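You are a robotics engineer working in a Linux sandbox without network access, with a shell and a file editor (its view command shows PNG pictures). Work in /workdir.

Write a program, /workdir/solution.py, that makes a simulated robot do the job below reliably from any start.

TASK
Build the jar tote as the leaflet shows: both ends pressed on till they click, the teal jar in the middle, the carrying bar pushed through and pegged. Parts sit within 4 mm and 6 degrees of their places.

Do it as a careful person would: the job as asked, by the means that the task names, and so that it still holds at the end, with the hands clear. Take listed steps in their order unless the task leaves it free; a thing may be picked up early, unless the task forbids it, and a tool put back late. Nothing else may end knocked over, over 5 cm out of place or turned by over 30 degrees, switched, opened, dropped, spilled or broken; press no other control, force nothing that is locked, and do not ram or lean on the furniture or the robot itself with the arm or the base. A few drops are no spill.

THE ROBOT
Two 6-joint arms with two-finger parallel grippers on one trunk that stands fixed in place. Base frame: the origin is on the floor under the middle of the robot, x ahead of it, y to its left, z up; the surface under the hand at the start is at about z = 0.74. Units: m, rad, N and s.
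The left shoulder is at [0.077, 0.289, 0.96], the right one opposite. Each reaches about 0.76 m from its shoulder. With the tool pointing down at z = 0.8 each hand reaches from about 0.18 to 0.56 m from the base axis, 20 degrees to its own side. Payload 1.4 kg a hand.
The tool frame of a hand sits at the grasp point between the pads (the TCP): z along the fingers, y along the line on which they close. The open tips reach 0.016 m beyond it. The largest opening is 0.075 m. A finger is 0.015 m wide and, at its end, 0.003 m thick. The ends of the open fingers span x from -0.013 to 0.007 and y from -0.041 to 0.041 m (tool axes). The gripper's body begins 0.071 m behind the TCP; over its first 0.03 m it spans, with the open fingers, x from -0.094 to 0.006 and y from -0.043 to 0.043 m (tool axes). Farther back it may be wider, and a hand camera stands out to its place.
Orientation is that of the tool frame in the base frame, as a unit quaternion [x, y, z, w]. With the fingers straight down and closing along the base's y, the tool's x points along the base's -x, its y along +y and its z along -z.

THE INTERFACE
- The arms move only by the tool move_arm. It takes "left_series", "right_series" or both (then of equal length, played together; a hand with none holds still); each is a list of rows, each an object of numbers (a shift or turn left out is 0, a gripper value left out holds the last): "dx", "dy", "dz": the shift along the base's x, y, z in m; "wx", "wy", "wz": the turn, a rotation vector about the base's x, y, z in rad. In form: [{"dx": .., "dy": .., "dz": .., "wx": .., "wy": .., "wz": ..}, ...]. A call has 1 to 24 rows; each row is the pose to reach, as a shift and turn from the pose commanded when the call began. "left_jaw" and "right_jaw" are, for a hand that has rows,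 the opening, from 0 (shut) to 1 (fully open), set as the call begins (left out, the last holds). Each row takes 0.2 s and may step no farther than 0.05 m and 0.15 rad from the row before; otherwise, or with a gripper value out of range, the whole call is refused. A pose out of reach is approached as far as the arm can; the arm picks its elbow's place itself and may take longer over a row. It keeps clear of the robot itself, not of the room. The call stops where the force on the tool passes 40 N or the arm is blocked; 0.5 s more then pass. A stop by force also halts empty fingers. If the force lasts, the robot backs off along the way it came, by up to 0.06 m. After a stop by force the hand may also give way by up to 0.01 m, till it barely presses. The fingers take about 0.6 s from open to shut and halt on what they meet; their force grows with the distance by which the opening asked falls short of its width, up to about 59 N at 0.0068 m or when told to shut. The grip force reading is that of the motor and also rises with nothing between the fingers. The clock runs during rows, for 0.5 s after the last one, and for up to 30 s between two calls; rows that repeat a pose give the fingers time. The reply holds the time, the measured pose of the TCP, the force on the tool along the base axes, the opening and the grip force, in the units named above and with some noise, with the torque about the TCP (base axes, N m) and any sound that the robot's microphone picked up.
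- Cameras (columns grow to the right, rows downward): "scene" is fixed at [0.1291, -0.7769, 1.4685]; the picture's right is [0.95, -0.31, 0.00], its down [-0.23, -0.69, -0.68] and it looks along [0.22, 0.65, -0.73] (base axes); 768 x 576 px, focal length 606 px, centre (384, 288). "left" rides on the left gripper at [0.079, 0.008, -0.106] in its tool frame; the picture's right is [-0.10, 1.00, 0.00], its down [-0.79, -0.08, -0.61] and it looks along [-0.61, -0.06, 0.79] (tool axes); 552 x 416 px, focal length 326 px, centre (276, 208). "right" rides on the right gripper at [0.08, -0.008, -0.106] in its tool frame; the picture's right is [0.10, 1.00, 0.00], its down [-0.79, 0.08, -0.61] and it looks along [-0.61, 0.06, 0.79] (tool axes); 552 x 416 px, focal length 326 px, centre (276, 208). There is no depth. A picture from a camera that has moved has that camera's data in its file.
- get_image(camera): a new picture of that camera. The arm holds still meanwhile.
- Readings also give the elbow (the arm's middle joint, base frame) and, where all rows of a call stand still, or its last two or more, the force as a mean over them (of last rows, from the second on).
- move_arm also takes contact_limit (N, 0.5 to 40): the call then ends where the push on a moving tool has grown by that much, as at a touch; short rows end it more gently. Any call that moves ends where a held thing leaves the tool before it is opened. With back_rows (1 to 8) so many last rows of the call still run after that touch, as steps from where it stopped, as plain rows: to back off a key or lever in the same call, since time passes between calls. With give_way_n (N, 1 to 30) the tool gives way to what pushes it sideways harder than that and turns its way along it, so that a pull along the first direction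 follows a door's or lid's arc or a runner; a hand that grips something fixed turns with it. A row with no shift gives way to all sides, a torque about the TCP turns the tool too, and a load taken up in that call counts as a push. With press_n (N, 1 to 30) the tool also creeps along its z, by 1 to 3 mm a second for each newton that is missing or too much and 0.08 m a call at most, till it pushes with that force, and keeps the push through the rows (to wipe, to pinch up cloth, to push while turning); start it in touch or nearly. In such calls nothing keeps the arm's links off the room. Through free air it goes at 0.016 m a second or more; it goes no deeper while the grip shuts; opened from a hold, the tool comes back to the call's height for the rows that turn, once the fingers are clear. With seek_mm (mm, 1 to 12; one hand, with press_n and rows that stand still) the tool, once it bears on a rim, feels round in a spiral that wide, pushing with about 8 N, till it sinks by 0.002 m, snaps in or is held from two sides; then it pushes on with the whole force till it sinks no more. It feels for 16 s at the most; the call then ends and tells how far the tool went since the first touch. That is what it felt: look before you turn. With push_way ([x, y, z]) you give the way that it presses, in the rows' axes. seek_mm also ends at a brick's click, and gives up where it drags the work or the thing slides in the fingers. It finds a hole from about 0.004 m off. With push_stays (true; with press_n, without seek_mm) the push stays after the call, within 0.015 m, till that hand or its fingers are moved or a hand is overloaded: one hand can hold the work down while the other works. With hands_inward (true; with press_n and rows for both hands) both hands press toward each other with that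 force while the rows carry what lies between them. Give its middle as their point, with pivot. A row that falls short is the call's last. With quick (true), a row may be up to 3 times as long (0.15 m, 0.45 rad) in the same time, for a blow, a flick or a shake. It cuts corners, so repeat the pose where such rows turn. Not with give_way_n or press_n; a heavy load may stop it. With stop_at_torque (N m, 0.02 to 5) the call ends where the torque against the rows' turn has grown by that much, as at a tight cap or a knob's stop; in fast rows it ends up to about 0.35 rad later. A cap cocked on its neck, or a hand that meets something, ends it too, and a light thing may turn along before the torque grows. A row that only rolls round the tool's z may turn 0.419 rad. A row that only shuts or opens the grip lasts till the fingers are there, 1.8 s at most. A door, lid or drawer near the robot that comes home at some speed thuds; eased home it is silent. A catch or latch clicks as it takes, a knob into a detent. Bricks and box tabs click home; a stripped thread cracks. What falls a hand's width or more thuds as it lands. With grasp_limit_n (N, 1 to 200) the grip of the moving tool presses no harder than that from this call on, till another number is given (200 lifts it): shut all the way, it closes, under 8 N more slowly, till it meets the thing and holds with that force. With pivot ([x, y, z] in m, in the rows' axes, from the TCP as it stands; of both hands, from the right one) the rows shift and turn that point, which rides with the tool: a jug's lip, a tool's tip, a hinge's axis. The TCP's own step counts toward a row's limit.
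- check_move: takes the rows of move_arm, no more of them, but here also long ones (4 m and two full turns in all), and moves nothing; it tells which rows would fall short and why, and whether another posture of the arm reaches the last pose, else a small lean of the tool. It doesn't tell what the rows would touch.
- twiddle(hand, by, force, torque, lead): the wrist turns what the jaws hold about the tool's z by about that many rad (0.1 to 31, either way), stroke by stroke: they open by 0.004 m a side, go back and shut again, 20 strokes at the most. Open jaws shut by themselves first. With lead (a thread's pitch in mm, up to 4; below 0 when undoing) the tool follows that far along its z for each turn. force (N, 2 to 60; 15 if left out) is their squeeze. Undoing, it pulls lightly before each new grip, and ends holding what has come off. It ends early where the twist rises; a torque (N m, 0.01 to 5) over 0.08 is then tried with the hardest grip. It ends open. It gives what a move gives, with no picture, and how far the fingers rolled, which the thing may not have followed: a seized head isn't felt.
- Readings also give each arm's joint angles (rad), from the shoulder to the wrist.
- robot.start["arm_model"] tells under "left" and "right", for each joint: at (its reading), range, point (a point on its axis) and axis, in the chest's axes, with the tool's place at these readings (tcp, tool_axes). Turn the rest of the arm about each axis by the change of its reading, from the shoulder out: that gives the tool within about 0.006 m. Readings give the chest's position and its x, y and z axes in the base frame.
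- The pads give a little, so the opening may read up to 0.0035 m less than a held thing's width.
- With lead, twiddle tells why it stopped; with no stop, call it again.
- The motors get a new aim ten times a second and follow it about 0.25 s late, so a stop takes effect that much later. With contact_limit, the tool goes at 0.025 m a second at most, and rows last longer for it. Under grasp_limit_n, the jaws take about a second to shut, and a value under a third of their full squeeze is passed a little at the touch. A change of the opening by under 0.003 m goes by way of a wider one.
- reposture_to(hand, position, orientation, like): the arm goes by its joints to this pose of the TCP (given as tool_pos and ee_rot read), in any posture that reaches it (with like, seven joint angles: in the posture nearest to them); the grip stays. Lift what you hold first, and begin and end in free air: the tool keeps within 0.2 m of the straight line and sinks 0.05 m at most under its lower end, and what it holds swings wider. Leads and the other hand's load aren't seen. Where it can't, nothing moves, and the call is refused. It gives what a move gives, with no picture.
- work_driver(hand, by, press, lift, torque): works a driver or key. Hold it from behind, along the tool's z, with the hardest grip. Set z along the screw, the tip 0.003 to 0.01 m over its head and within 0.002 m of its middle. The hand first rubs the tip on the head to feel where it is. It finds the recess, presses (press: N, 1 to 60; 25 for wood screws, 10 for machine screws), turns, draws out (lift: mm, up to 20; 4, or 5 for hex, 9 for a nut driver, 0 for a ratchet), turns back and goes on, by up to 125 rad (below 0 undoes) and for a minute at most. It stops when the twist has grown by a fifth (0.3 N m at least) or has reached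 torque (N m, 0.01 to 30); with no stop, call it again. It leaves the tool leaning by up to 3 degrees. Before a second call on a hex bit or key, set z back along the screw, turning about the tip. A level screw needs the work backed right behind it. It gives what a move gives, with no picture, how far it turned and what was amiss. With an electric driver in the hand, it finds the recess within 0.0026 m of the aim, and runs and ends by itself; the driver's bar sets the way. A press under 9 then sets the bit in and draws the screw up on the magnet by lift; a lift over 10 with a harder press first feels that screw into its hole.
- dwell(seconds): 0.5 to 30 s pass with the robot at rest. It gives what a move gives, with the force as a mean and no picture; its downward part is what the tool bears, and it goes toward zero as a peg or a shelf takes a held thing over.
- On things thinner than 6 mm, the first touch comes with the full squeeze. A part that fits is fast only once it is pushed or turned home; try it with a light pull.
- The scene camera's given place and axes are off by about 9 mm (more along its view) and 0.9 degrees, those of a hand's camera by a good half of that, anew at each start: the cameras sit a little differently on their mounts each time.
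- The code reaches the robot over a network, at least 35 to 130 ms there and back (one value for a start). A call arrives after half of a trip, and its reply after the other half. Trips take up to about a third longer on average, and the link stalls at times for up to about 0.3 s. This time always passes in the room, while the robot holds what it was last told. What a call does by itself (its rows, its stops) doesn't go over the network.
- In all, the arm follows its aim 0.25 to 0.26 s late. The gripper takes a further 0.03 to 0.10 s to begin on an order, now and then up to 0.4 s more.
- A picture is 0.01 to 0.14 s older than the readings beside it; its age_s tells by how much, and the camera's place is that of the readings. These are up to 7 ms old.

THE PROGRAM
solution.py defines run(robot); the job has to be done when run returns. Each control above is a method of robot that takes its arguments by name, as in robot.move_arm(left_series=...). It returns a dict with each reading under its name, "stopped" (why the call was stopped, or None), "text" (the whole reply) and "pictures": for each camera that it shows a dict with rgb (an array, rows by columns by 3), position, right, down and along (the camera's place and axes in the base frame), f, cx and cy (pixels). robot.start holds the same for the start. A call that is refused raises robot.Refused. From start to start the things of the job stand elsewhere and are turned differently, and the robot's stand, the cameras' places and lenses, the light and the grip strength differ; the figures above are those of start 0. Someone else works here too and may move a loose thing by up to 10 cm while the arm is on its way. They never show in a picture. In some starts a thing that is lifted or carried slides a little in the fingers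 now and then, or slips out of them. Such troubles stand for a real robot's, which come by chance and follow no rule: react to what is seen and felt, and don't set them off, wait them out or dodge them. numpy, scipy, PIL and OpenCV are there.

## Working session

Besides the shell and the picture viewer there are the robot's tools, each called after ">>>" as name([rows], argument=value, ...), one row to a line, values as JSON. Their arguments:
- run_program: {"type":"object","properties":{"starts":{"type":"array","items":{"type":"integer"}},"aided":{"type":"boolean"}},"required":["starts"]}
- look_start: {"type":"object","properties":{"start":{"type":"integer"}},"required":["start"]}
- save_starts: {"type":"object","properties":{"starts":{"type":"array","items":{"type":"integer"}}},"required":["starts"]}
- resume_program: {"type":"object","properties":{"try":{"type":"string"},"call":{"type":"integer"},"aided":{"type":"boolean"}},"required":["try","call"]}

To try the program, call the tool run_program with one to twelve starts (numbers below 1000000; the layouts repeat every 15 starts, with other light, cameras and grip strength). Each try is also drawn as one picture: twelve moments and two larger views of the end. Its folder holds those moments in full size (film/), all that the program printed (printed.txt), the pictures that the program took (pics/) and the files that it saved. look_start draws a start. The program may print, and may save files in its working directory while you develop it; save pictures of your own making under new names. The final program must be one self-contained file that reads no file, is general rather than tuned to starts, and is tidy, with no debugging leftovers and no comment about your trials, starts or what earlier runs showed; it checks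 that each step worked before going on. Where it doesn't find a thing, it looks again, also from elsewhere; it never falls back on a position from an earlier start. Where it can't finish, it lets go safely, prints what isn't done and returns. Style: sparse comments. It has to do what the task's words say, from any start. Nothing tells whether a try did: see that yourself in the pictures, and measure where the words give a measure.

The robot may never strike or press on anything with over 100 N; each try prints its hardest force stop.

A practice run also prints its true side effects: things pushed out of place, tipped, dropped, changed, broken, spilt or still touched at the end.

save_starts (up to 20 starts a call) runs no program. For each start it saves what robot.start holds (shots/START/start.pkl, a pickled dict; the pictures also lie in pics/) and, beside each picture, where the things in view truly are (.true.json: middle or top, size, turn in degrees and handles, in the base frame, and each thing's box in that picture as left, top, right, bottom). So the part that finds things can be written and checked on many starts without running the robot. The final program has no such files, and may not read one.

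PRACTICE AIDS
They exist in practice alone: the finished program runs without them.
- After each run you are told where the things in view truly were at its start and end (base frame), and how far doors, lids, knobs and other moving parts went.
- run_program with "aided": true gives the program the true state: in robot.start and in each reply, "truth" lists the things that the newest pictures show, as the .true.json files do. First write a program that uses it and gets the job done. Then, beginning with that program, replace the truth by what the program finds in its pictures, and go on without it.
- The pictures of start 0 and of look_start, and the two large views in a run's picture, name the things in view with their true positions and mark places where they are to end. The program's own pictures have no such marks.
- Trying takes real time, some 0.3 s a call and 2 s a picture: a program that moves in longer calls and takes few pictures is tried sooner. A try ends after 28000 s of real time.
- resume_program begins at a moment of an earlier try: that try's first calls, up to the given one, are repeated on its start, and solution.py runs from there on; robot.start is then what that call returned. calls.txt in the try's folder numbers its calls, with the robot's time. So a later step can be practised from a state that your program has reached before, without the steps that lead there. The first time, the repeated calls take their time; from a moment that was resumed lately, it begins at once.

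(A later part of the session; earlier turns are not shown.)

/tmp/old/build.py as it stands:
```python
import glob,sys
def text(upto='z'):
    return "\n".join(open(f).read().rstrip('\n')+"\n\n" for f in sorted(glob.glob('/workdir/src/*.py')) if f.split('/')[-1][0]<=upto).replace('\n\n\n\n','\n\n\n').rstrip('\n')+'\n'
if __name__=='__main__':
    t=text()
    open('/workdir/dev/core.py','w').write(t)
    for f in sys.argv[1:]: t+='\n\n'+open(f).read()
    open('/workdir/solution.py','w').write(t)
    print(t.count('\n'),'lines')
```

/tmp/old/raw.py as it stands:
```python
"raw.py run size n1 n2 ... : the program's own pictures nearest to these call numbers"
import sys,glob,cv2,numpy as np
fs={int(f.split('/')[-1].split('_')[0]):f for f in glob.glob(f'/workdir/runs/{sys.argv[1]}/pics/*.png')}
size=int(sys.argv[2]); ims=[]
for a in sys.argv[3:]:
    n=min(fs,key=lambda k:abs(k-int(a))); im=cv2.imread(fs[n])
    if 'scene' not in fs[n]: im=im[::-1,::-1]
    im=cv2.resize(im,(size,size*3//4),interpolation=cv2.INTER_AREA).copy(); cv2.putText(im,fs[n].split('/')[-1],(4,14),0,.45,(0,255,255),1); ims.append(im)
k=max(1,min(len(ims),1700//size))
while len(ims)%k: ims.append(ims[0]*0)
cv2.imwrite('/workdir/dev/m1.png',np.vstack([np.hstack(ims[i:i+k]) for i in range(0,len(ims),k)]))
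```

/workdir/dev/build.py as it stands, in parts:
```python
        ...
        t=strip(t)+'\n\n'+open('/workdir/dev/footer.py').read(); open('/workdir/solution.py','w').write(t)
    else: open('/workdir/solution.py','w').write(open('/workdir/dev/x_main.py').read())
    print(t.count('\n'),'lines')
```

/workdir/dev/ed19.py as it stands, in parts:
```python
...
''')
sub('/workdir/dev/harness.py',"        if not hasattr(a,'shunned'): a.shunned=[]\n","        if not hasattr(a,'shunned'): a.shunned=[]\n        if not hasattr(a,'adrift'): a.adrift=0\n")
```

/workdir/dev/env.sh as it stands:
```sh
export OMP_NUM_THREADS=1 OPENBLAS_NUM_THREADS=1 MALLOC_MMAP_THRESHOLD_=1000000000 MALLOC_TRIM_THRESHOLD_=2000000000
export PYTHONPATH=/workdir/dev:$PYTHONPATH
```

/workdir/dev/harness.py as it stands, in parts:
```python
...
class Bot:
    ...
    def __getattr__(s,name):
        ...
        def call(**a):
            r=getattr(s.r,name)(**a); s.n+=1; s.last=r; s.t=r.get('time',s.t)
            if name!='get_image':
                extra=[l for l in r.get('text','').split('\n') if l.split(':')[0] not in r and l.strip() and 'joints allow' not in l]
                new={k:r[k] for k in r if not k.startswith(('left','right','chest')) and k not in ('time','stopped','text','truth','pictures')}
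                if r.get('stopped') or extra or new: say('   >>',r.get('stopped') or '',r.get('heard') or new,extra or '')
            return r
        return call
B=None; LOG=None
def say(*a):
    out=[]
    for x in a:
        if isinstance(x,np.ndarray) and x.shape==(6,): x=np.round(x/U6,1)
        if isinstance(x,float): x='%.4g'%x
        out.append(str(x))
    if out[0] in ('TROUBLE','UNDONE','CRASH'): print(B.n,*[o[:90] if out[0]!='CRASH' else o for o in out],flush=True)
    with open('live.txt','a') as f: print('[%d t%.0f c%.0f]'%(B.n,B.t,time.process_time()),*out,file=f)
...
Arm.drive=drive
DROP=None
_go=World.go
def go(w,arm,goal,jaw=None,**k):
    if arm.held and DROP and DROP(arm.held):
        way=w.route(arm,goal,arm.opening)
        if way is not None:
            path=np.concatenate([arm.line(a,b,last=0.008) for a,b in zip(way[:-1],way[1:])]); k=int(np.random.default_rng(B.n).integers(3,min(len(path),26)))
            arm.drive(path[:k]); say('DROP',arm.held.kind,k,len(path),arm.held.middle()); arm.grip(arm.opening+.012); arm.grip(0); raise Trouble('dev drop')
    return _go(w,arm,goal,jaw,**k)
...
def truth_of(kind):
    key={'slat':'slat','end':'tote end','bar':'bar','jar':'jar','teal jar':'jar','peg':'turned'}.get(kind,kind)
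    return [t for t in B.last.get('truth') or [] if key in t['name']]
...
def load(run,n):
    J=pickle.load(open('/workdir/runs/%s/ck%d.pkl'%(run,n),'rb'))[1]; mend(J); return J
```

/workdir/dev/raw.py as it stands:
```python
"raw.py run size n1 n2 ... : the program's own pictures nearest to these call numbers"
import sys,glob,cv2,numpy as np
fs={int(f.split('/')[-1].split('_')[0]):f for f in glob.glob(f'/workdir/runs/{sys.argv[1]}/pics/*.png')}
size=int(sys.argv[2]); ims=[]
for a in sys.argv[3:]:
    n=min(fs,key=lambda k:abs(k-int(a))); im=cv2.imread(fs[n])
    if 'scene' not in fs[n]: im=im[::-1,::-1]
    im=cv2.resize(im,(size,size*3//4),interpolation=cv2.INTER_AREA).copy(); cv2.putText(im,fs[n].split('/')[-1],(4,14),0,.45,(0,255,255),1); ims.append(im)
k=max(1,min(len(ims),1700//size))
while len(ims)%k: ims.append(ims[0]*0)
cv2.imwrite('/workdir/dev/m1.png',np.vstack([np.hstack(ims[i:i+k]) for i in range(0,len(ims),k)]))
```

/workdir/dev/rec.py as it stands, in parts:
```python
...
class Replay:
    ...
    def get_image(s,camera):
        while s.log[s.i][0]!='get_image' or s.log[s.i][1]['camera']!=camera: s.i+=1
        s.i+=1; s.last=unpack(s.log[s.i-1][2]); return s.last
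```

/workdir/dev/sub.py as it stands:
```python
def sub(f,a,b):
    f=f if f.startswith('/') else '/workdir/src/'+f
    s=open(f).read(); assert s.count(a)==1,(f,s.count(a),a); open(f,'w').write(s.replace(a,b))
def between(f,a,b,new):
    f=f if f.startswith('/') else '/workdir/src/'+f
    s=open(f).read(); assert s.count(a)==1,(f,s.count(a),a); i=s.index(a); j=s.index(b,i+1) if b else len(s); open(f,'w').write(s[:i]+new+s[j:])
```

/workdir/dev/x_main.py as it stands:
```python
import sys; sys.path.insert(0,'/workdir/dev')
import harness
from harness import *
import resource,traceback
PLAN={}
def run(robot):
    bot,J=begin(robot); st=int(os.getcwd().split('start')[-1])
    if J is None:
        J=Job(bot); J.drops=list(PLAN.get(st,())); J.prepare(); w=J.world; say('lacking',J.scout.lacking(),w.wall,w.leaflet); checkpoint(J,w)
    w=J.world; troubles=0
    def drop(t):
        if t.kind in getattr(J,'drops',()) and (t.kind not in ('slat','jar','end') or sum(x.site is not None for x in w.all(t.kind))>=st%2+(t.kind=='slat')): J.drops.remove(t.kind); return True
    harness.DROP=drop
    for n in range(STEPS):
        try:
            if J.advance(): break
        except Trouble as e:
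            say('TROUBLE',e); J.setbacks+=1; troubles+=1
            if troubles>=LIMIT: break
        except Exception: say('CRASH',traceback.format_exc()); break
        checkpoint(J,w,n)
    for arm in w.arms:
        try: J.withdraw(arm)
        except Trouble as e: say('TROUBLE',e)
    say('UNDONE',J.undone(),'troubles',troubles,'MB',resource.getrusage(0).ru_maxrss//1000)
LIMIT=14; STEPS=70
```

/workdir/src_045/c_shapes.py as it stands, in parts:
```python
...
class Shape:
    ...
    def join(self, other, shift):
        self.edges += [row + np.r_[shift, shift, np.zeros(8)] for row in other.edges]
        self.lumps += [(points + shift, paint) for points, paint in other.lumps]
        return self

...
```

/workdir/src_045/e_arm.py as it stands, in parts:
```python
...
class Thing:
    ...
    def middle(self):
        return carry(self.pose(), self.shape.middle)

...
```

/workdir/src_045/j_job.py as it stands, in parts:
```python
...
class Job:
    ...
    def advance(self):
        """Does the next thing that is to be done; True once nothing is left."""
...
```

View /workdir/dev/m1.png

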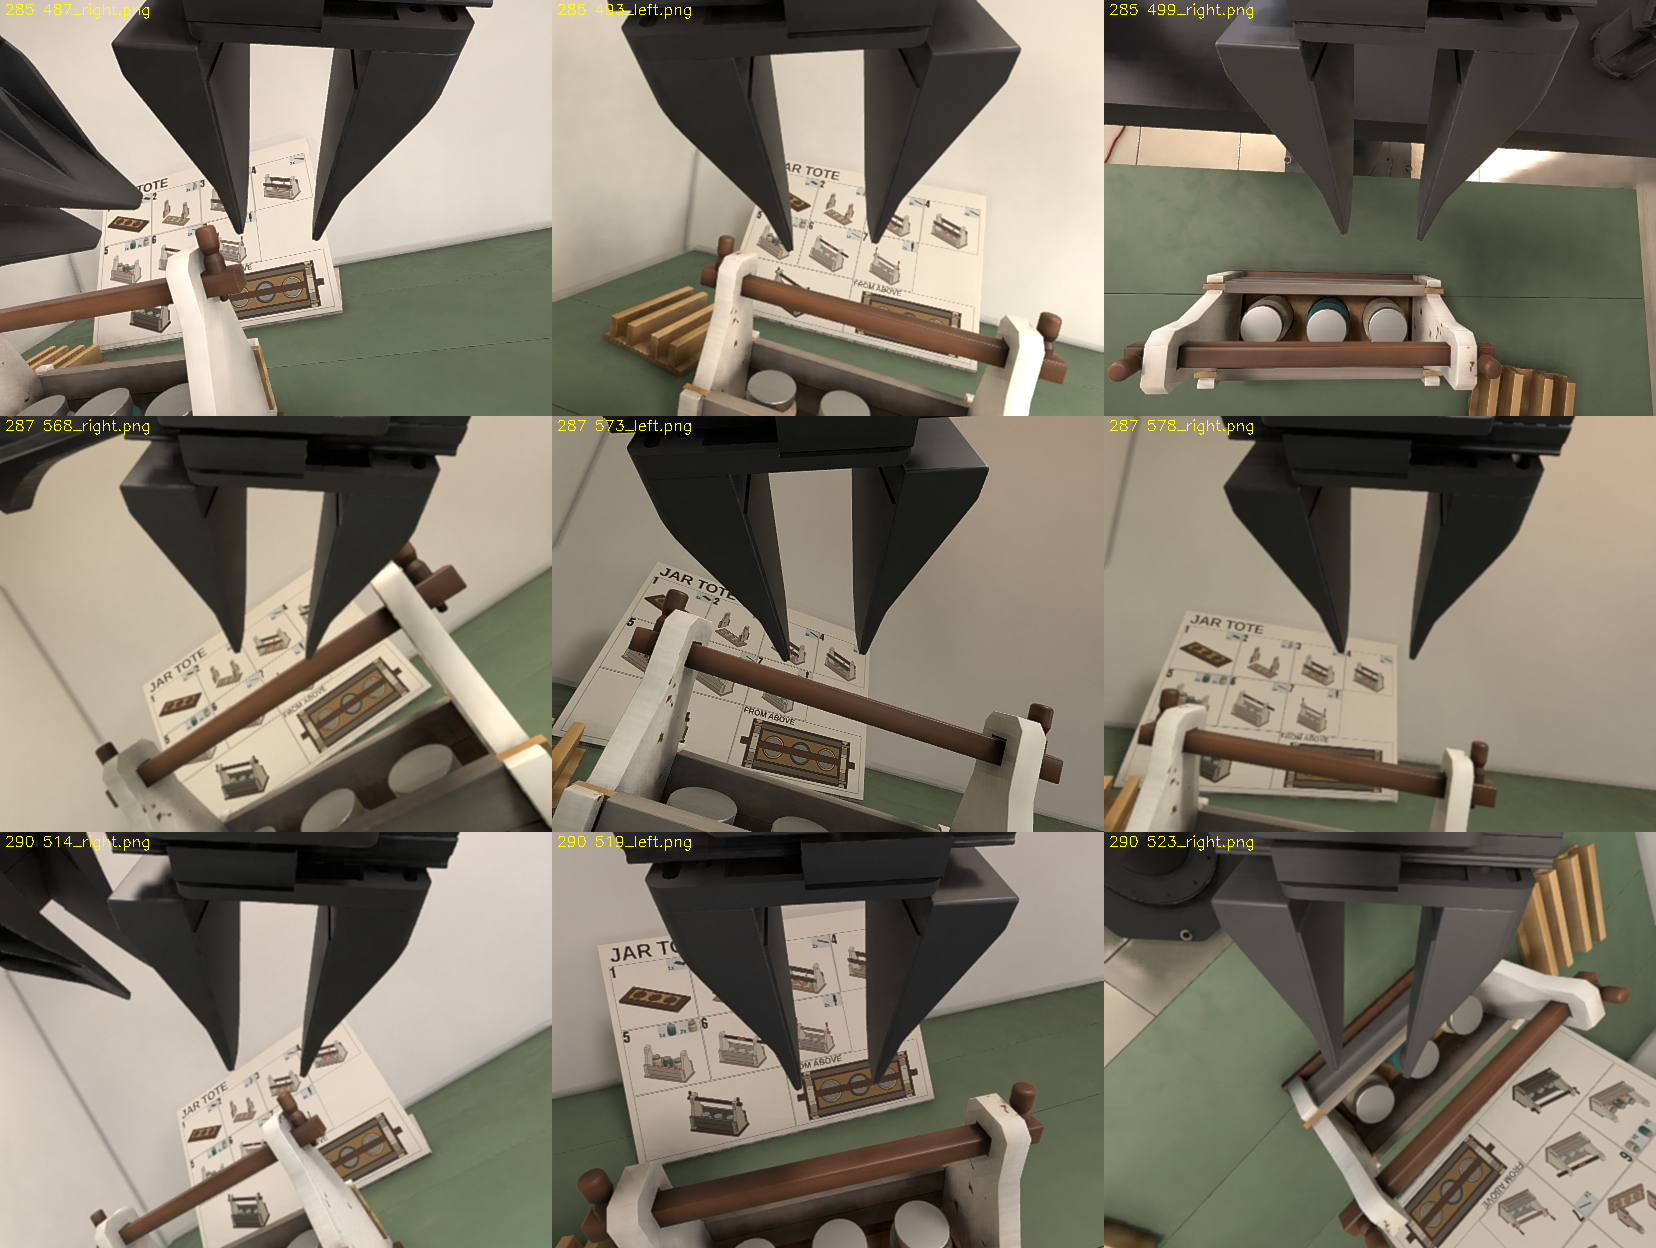

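View /workdir/runs/045_start283/film.png

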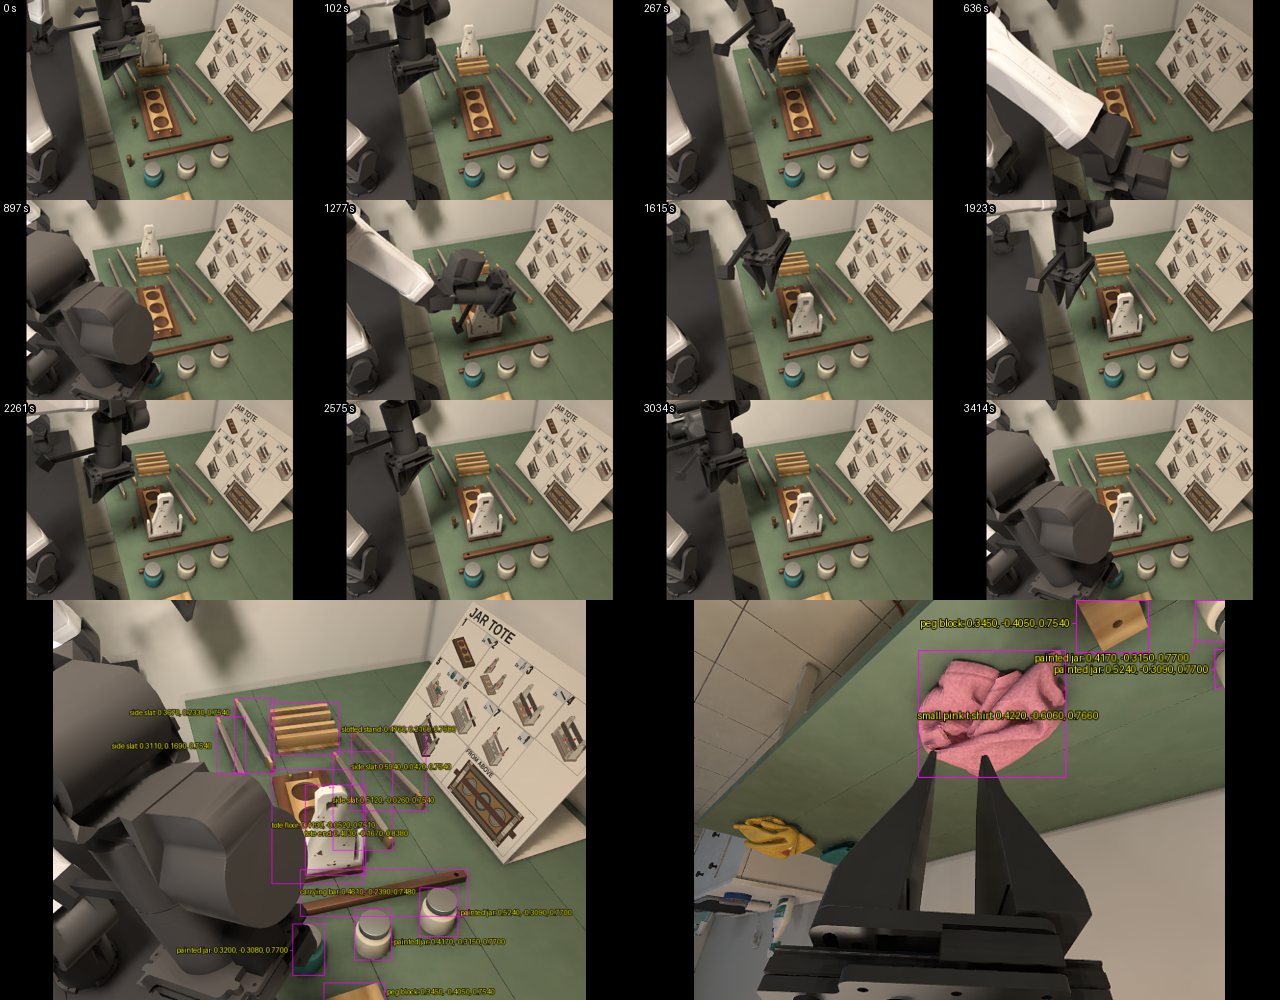

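```bash
cd /workdir; . dev/env.sh; sed -n '24,46p' runs/045_start283/calls.txt; ls runs/045_start283/pics | head -50 | tr '\n' ' '; python - <<'E'
import json,glob
for f in sorted(glob.glob('/workdir/runs/045_start283/pics/*.json'),key=lambda f:int(f.split('/')[-1].split('_')[0]))[12:26]:
    d=json.load(open(f)); print(f.split('/')[-1],{k:d[k] for k in d if k in('position','along','time')})
E
ls runs/045_start283/film; ls runs/045_start283
```

```text
24 54.6 s move_arm
25 54.7 s get_image
26 57.3 s move_arm
27 57.4 s get_image
28 61.1 s move_arm
29 65.7 s move_arm
30 68.5 s move_arm
31 68.6 s get_image
32 70.9 s move_arm
33 71.0 s get_image
34 73.8 s move_arm
35 75.6 s move_arm
36 78.4 s move_arm
37 78.4 s get_image
38 83.4 s move_arm
39 86.2 s move_arm
40 90.8 s move_arm
41 92.8 s move_arm
42 92.8 s get_image
43 97.1 s move_arm
44 97.1 s get_image
45 102.2 s move_arm
46 102.3 s get_image
000_left.json 000_left.png 000_right.json 000_right.png 000_scene.json 000_scene.png 004_right.json 004_right.png 007_right.json 007_right.png 010_right.json 010_right.png 011_scene.json 011_scene.png 014_right.json 014_right.png 016_right.json 016_right.png 019_right.json 019_right.png 023_left.json 023_left.png 025_left.json 025_left.png 028_left.json 028_left.png 030_left.json 030_left.png 033_left.json 033_left.png 035_left.json 035_left.png 041_right.json 041_right.png 043_right.json 043_right.png 048_right.json 048_right.png 055_right.json 055_right.png 058_right.json 058_right.png 061_right.json 061_right.png 062_scene.json 062_scene.png 065_right.json 065_right.png 067_right.json 067_right.png 028_left.json {'position': [0.1446, 0.2417, 1.1156], 'along': [0.3663, -0.3759, -0.8512]}
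030_left.json {'position': [0.1656, 0.305, 1.1129], 'along': [0.507, -0.0369, -0.8611]}
033_left.json {'position': [0.1881, 0.3064, 1.128], 'along': [0.7132, -0.0532, -0.6989]}
035_left.json {'position': [0.2468, 0.3048, 1.1253], 'along': [0.8167, -0.0566, -0.5743]}
041_right.json {'position': [0.4677, 0.0199, 0.9269], 'along': [0.0382, 0.9939, 0.1027]}
043_right.json {'position': [0.4689, 0.0236, 0.8902], 'along': [0.0375, 0.9946, 0.0962]}
048_right.json {'position': [0.4699, 0.0402, 0.9202], 'along': [0.0493, 0.996, 0.0747]}
055_right.json {'position': [0.1402, -0.1887, 1.1358], 'along': [0.6824, 0.3055, -0.6641]}
058_right.json {'position': [0.218, -0.1772, 1.1222], 'along': [0.7185, 0.3611, -0.5944]}
061_right.json {'position': [0.1184, -0.1933, 1.1252], 'along': [0.5023, 0.1889, -0.8437]}
062_scene.json {'position': [0.2118, -0.6663, 1.4037], 'along': [0.2202, 0.6965, -0.6829]}
065_right.json {'position': [0.1698, -0.2827, 1.1231], 'along': [0.5132, -0.1793, -0.8394]}
067_right.json {'position': [0.1623, -0.3666, 1.1387], 'along': [0.6682, -0.3552, -0.6537]}
070_right.json {'position': [0.2554, -0.3219, 1.1242], 'along': [0.8085, -0.0737, -0.5838]}
00_0s.png
01_102s.png
02_267s.png
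03_636s.png
04_897s.png
05_1277s.png
06_1615s.png
07_1923s.png
08_2261s.png
09_2575s.png
10_3034s.png
11_3414s.png
calls.txt
film
film.png
pics
printed.txt
solution.py
```

```bash
cd /workdir; . dev/env.sh; python dev/raw.py 045_start283 552 41 43 48 55 61 62; cat runs/045_start283/printed.txt | head -5
```

```text
Setback: the right arm was stopped: stopped in row 10 (right hand): the held thing left the tool; the commanded pose is now the measured one.
Setback: the end is not where it was.
Setback: the end is not where it was.
Setback: no hand can take the end.
Setback: no hand can take the end.
```

View /workdir/dev/m1.png

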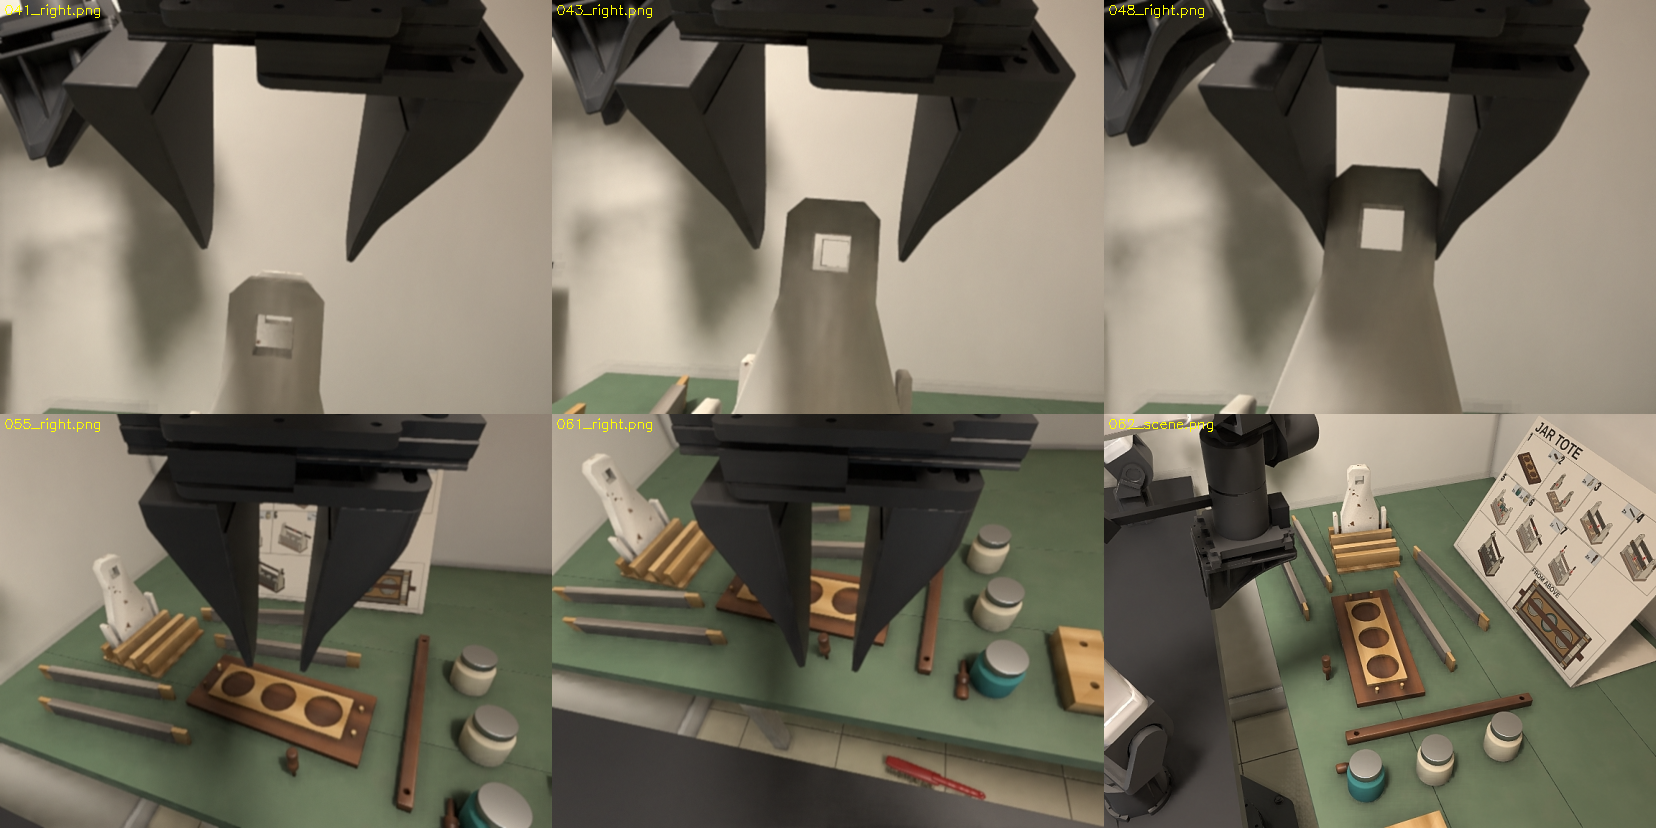

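```bash
cd /workdir; cat > solution.py <<'E'
def run(robot):
    s = robot.start
    print(s["text"][:1500])
    print([(t["name"], t.get("centre")) for t in s.get("truth") or [] if "end" in t["name"]])
    r = robot.get_image(camera="scene")
    print([(t["name"], t.get("centre")) for t in r.get("truth") or [] if "end" in t["name"]])
    robot.get_image(camera="right")
E
```

```text
(no output)
```

>>> resume_program(try="045_start283", call=38, aided=true)

```text
start 283: the program ran to its end; ended at 83 s after 2 calls; force stops 0; side effects: tt end1 is still touched; picture: runs/046_start283/film.png
truly, at the start (base frame, m): tote floor middle [0.414, -0.052, 0.751], turned -96.0 degrees; turned peg middle [0.318, -0.104, 0.766], turned 61.0 degrees; turned peg middle [0.269, -0.244, 0.766], turned -54.0 degrees; side slat middle [0.512, -0.026, 0.754], turned 93.0 degrees; side slat middle [0.594, 0.042, 0.754], turned -80.0 degrees; side slat middle [0.311, 0.169, 0.754], turned 93.0 degrees; side slat middle [0.367, 0.233, 0.754], turned -85.0 degrees; painted jar middle [0.524, -0.309, 0.77], turned 27.0 degrees; painted jar middle [0.32, -0.307, 0.77], turned 12.0 degrees; painted jar middle [0.417, -0.315, 0.77], turned 2.0 degrees; carrying bar middle [0.461, -0.239, 0.748], turned -4.0 degrees; tote end middle [0.48, 0.252, 0.833], turned -96.0 degrees; tote end middle [0.473, 0.182, 0.833], turned -96.0 degrees; slotted stand middle [0.477, 0.217, 0.758], turned -96.0 degrees; peg block middle [0.345, -0.405, 0.754], turned -90.0 degrees
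truly, at the end (base frame, m): tote floor middle [0.414, -0.052, 0.751], turned -96.0 degrees; turned peg middle [0.318, -0.104, 0.766], turned 61.0 degrees; turned peg middle [0.269, -0.244, 0.766], turned -54.0 degrees; side slat middle [0.512, -0.026, 0.754], turned 93.0 degrees; side slat middle [0.594, 0.042, 0.754], turned -80.0 degrees; side slat middle [0.311, 0.169, 0.754], turned 93.0 degrees; side slat middle [0.367, 0.233, 0.754], turned -85.0 degrees; painted jar middle [0.524, -0.309, 0.77], turned 27.0 degrees; painted jar middle [0.32, -0.307, 0.77], turned 12.0 degrees; painted jar middle [0.417, -0.315, 0.77], turned 2.0 degrees; carrying bar middle [0.461, -0.239, 0.748], turned -4.0 degrees; tote end middle [0.48, 0.25, 0.833], turned -96.0 degrees; tote end middle [0.367, -0.174, 0.922], turned -96.0 degrees; peg block middle [0.345, -0.405, 0.754], turned -90.0 degrees; slotted stand middle [0.476, 0.215, 0.758], turned -96.0 degrees
time: 83.1
left_tool_pos: [0.2725, 0.3004, 1.0006]
left_ee_rot: [-0.006, 0.986, -0.002, 0.164]
left_force: [0.7, -0.1, 0.6]
left_wrist_torque: [0.01, 0.03, 0.04]
left_grip_width: 0.0205
left_grasp_force: 0.0
left_joint angles: [-0.007, -0.361, 0.0, 2.033, 1.138, 1.566, 0.007]
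left_elbow: [-0.0134, 0.2996, 1.2064]
right_tool_pos: [0.372, -0.1795, 0.9872]
right_ee_rot: [-0.579, 0.656, 0.347, 0.338]
right_force: [2.0, -0.5, -0.5]
right_wrist_torque: [-0.08, -0.03, -0.03]
right_grip_width: 0.0434
right_grasp_force: 50.6
right_joint angles: [0.009, 0.124, 0.0, 1.829, 1.094, 0.562, -1.386]
right_elbow: [0.1132, -0.3014, 1.2218]
right joints allow a turn about the tool's z of: [3.665, -0.524]
chest position: [0.0001, 0.0002, 0.9601]
chest axes: [[1.0, 0.0, 0.0], [0.0, 1.0, 0.0], [0.0, 0.0, 1.0]]
[('tote end', [0.48, 0.25, 0.833]), ('tote end', [0.367, -0.174, 0.922])]
[('tote end', [0.48, 0.25, 0.833]), ('tote end', [0.367, -0.174, 0.922])]
```

```bash
cd /workdir; cp final_045.py solution.py; ls runs | tail -2; ls runs/046*/pics runs/046*/film | tail -30
```

```text
045_start293
046_start283
runs/046_start283/film:
00_0s.png
01_8s.png
02_20s.png
03_27s.png
04_33s.png
05_41s.png
06_54s.png
07_61s.png
08_68s.png
09_74s.png
10_83s.png
11_83s.png

runs/046_start283/pics:
052_scene.json
052_scene.png
053_right.json
053_right.png
```

```bash
cd /workdir; cat > solution.py <<'E'
def run(robot):
    s = robot.start
    print("\n".join(l for l in s["text"].split("\n") if not l.startswith(("left", "chest"))))
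    print([(t["name"], t.get("centre"), t.get("tilt")) for t in s.get("truth") or [] if "end" in t["name"]])
    for cam in ("scene", "right", "left"):
        r = robot.get_image(camera=cam)
        print(cam, [(t["name"], t.get("centre"), t.get("tilt")) for t in r.get("truth") or [] if "end" in t["name"]])
    robot.dwell(seconds=2)
    r = robot.get_image(camera="scene")
    print([(t["name"], t.get("centre"), t.get("tilt")) for t in r.get("truth") or [] if "end" in t["name"]])
E
```

```text
(no output)
```

>>> resume_program(try="045_start283", call=39, aided=true)

```text
start 283: the program ran to its end; ended at 89 s after 5 calls; force stops 0; side effects: tt end1 is still touched; picture: runs/047_start283/film.png
truly, at the start (base frame, m): tote floor middle [0.414, -0.052, 0.751], turned -96.0 degrees; turned peg middle [0.318, -0.104, 0.766], turned 61.0 degrees; turned peg middle [0.269, -0.244, 0.766], turned -54.0 degrees; side slat middle [0.512, -0.026, 0.754], turned 93.0 degrees; side slat middle [0.594, 0.042, 0.754], turned -80.0 degrees; side slat middle [0.311, 0.169, 0.754], turned 93.0 degrees; side slat middle [0.367, 0.233, 0.754], turned -85.0 degrees; painted jar middle [0.524, -0.309, 0.77], turned 27.0 degrees; painted jar middle [0.32, -0.307, 0.77], turned 12.0 degrees; painted jar middle [0.417, -0.315, 0.77], turned 2.0 degrees; carrying bar middle [0.461, -0.239, 0.748], turned -4.0 degrees; tote end middle [0.48, 0.252, 0.833], turned -96.0 degrees; tote end middle [0.473, 0.182, 0.833], turned -96.0 degrees; slotted stand middle [0.477, 0.217, 0.758], turned -96.0 degrees; peg block middle [0.345, -0.405, 0.754], turned -90.0 degrees
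truly, at the end (base frame, m): tote floor middle [0.414, -0.052, 0.751], turned -96.0 degrees; turned peg middle [0.318, -0.104, 0.766], turned 61.0 degrees; turned peg middle [0.269, -0.244, 0.766], turned -54.0 degrees; side slat middle [0.512, -0.026, 0.754], turned 93.0 degrees; side slat middle [0.594, 0.042, 0.754], turned -80.0 degrees; side slat middle [0.311, 0.169, 0.754], turned 93.0 degrees; side slat middle [0.367, 0.233, 0.754], turned -85.0 degrees; painted jar middle [0.524, -0.309, 0.77], turned 27.0 degrees; painted jar middle [0.32, -0.307, 0.77], turned 12.0 degrees; painted jar middle [0.417, -0.315, 0.77], turned 2.0 degrees; carrying bar middle [0.461, -0.239, 0.748], turned -4.0 degrees; tote end middle [0.48, 0.25, 0.833], turned -96.0 degrees; tote end middle [0.398, -0.165, 0.867], turned -96.0 degrees; peg block middle [0.345, -0.405, 0.754], turned -90.0 degrees; slotted stand middle [0.476, 0.215, 0.758], turned -96.0 degrees; leaflet middle [0.771, -0.031, 0.873], turned -88.0 degrees
time: 85.7
right_tool_pos: [0.4036, -0.1699, 0.931]
right_ee_rot: [-0.576, 0.655, 0.352, 0.339]
right_force: [-1.8, -0.8, -0.9]
right_wrist_torque: [0.01, -0.04, 0.02]
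right_grip_width: 0.0434
right_grasp_force: 50.6
right_joint angles: [0.033, 0.288, 0.0, 1.864, 0.862, 0.555, -1.339]
right_elbow: [0.1552, -0.2984, 1.2128]
right joints allow a turn about the tool's z of: [3.491, -0.698]
[('tote end', [0.48, 0.25, 0.833], 0), ('tote end', [0.399, -0.165, 0.868], 2)]
scene [('tote end', [0.48, 0.25, 0.833], 0), ('tote end', [0.399, -0.165, 0.868], 2)]
right [('tote end', [0.48, 0.25, 0.833], 0), ('tote end', [0.399, -0.165, 0.867], 2)]
left [('tote end', [0.48, 0.25, 0.833], 0), ('tote end', [0.399, -0.165, 0.867], 2)]
[('tote end', [0.48, 0.25, 0.833], 0), ('tote end', [0.398, -0.165, 0.867], 2)]
```

```bash
cd /workdir; cp final_045.py solution.py; ls runs/047*/pics; . dev/env.sh; python - <<'E'
import cv2,glob,numpy as np
fs=sorted(glob.glob('/workdir/runs/046_start283/pics/*.png'))+sorted(glob.glob('/workdir/runs/047_start283/pics/*.png'))
ims=[]
for f in fs[:6]:
    im=cv2.imread(f); im=im if 'scene' in f else im[::-1,::-1]
    im=cv2.resize(im,(552,416)).copy(); cv2.putText(im,f[14:17]+' '+f.split('/')[-1],(4,14),0,.5,(0,255,255),1); ims.append(im)
while len(ims)<6: ims.append(ims[0]*0)
cv2.imwrite('/workdir/dev/m1.png',np.vstack([np.hstack(ims[:3]),np.hstack(ims[3:])]))
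E
```

```text
054_scene.json
054_scene.png
055_right.json
055_right.png
056_left.json
056_left.png
058_scene.json
058_scene.png
```

View /workdir/dev/m1.png

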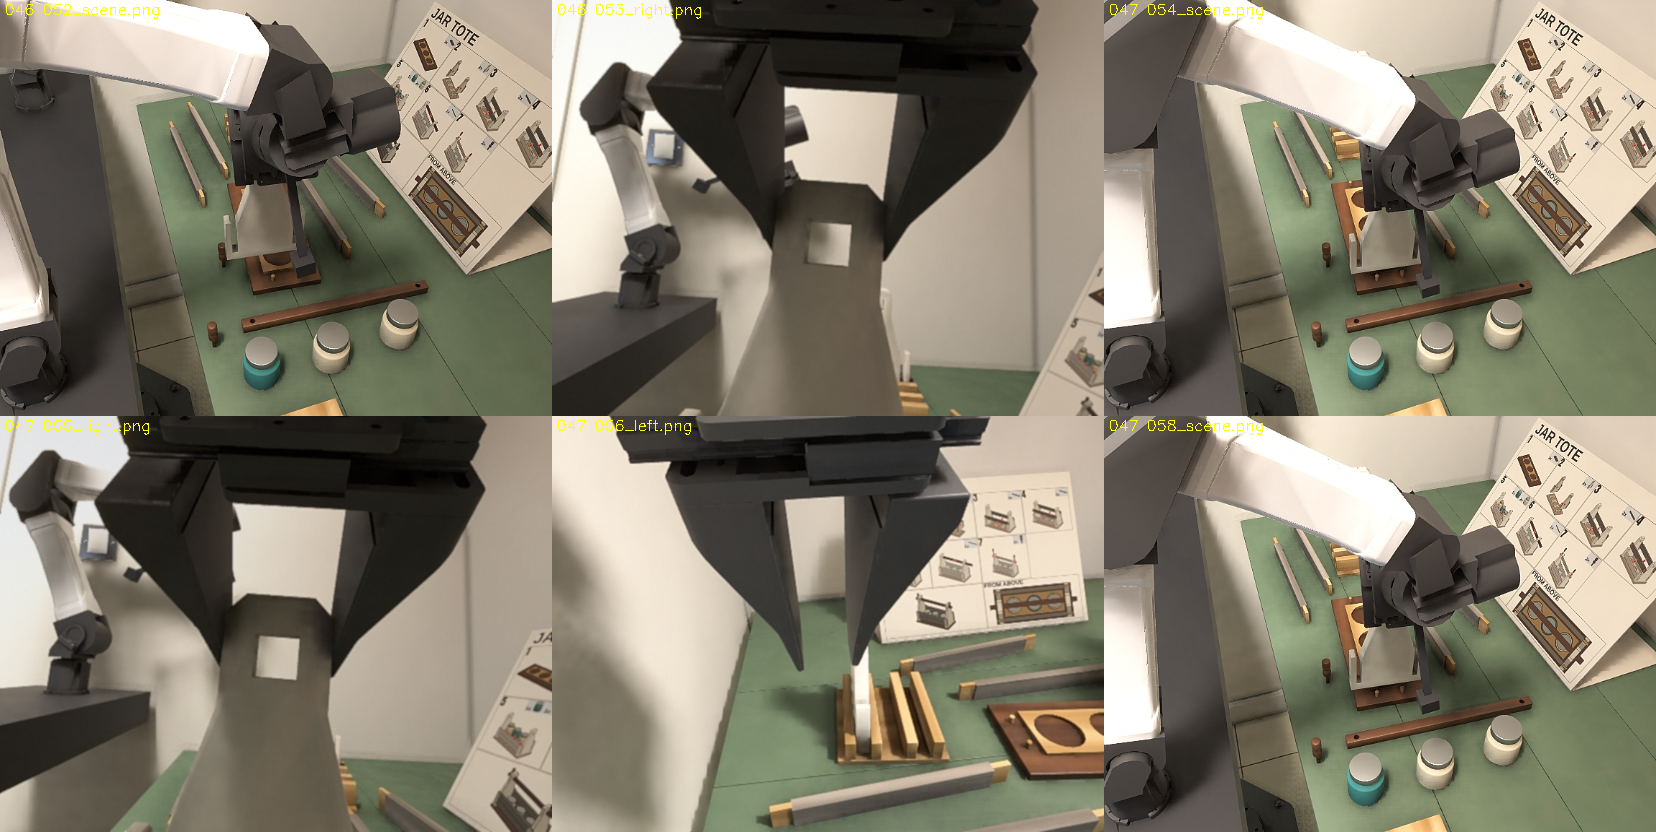

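```bash
cd /workdir/dev; . ./env.sh; cp harness.py harness_045.py; cp x_main.py x_main_045.py 2>/dev/null; ls x_main.py ../src/x_main.py 2>/dev/null; python - <<'E'
from sub import *
H='/workdir/dev/harness.py'
sub(H,"k=int(np.random.default_rng(B.n).integers(3,min(len(path),26)))\n","k=len(path) if HOVER else int(np.random.default_rng(B.n).integers(3,min(len(path),26)))\n")
sub(H,"DROP=None\n","DROP=None; HOVER=False\n")
sub(H,"say('DROP',arm.held.kind,k,len(path),arm.held.middle());","say('DROP',arm.held.kind,k,len(path),arm.held.middle()); B.tail=(B.n+8,arm.held.kind,arm.hand);")
sub(H,"            return r\n        return call","""            tail=s.__dict__.get('tail')
            if tail and s.n<=tail[0] and name!='get_image':
                s.r.dwell(seconds=0.5); g=s.r.get_image(camera='scene'); B.last=g; tr=truth_of(tail[1]); B.last=r
                say('   after',np.array(r[tail[2]+'_tool_pos']),[(t['centre'],t['tilt']) for t in tr])
            return r
        return call""")
import os
X='/workdir/dev/x_main.py' if os.path.exists('/workdir/dev/x_main.py') else '/workdir/src/x_main.py'
s=open(X).read()
s=s.replace("PLAN={}","PLAN={n:['end'] for n in range(1000)}; harness.HOVER=True; UNTIL=1")
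s=s.replace(">=st%2+(t.kind=='slat'))",">=(0 if UNTIL else st%2)+(t.kind=='slat'))")
s=s.replace("            if J.advance(): break\n","            if J.advance() or (UNTIL and not J.drops and B_n(bot)): break\n")
s=s.replace("LIMIT=14","def B_n(bot): return bot.n>bot.__dict__['tail'][0]\nLIMIT=14")
s=s.replace("    for arm in w.arms:\n        try: J.withdraw","    if UNTIL: return\n    for arm in w.arms:\n        try: J.withdraw")
s=s.replace("            say('TROUBLE',e); J.setbacks+=1; troubles+=1\n","            say('TROUBLE',e); J.setbacks+=1; troubles+=1\n            if UNTIL and not J.drops and B_n(bot): break\n")
open(X,'w').write(s); print(s)
E
python build.py
```

```text
x_main.py
import sys; sys.path.insert(0,'/workdir/dev')
import harness
from harness import *
import resource,traceback
PLAN={n:['end'] for n in range(1000)}; harness.HOVER=True; UNTIL=1
def run(robot):
    bot,J=begin(robot); st=int(os.getcwd().split('start')[-1])
    if J is None:
        J=Job(bot); J.drops=list(PLAN.get(st,())); J.prepare(); w=J.world; say('lacking',J.scout.lacking(),w.wall,w.leaflet); checkpoint(J,w)
    w=J.world; troubles=0
    def drop(t):
        if t.kind in getattr(J,'drops',()) and (t.kind not in ('slat','jar','end') or sum(x.site is not None for x in w.all(t.kind))>=(0 if UNTIL else st%2)+(t.kind=='slat')): J.drops.remove(t.kind); return True
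    harness.DROP=drop
    for n in range(STEPS):
        try:
            if J.advance() or (UNTIL and not J.drops and B_n(bot)): break
        except Trouble as e:
            say('TROUBLE',e); J.setbacks+=1; troubles+=1
            if UNTIL and not J.drops and B_n(bot): break
            if troubles>=LIMIT: break
        except Exception: say('CRASH',traceback.format_exc()); break
        checkpoint(J,w,n)
    if UNTIL: return
    for arm in w.arms:
        try: J.withdraw(arm)
        except Trouble as e: say('TROUBLE',e)
    say('UNDONE',J.undone(),'troubles',troubles,'MB',resource.getrusage(0).ru_maxrss//1000)
def B_n(bot): return bot.n>bot.__dict__['tail'][0]
LIMIT=14; STEPS=70

2691 lines
```

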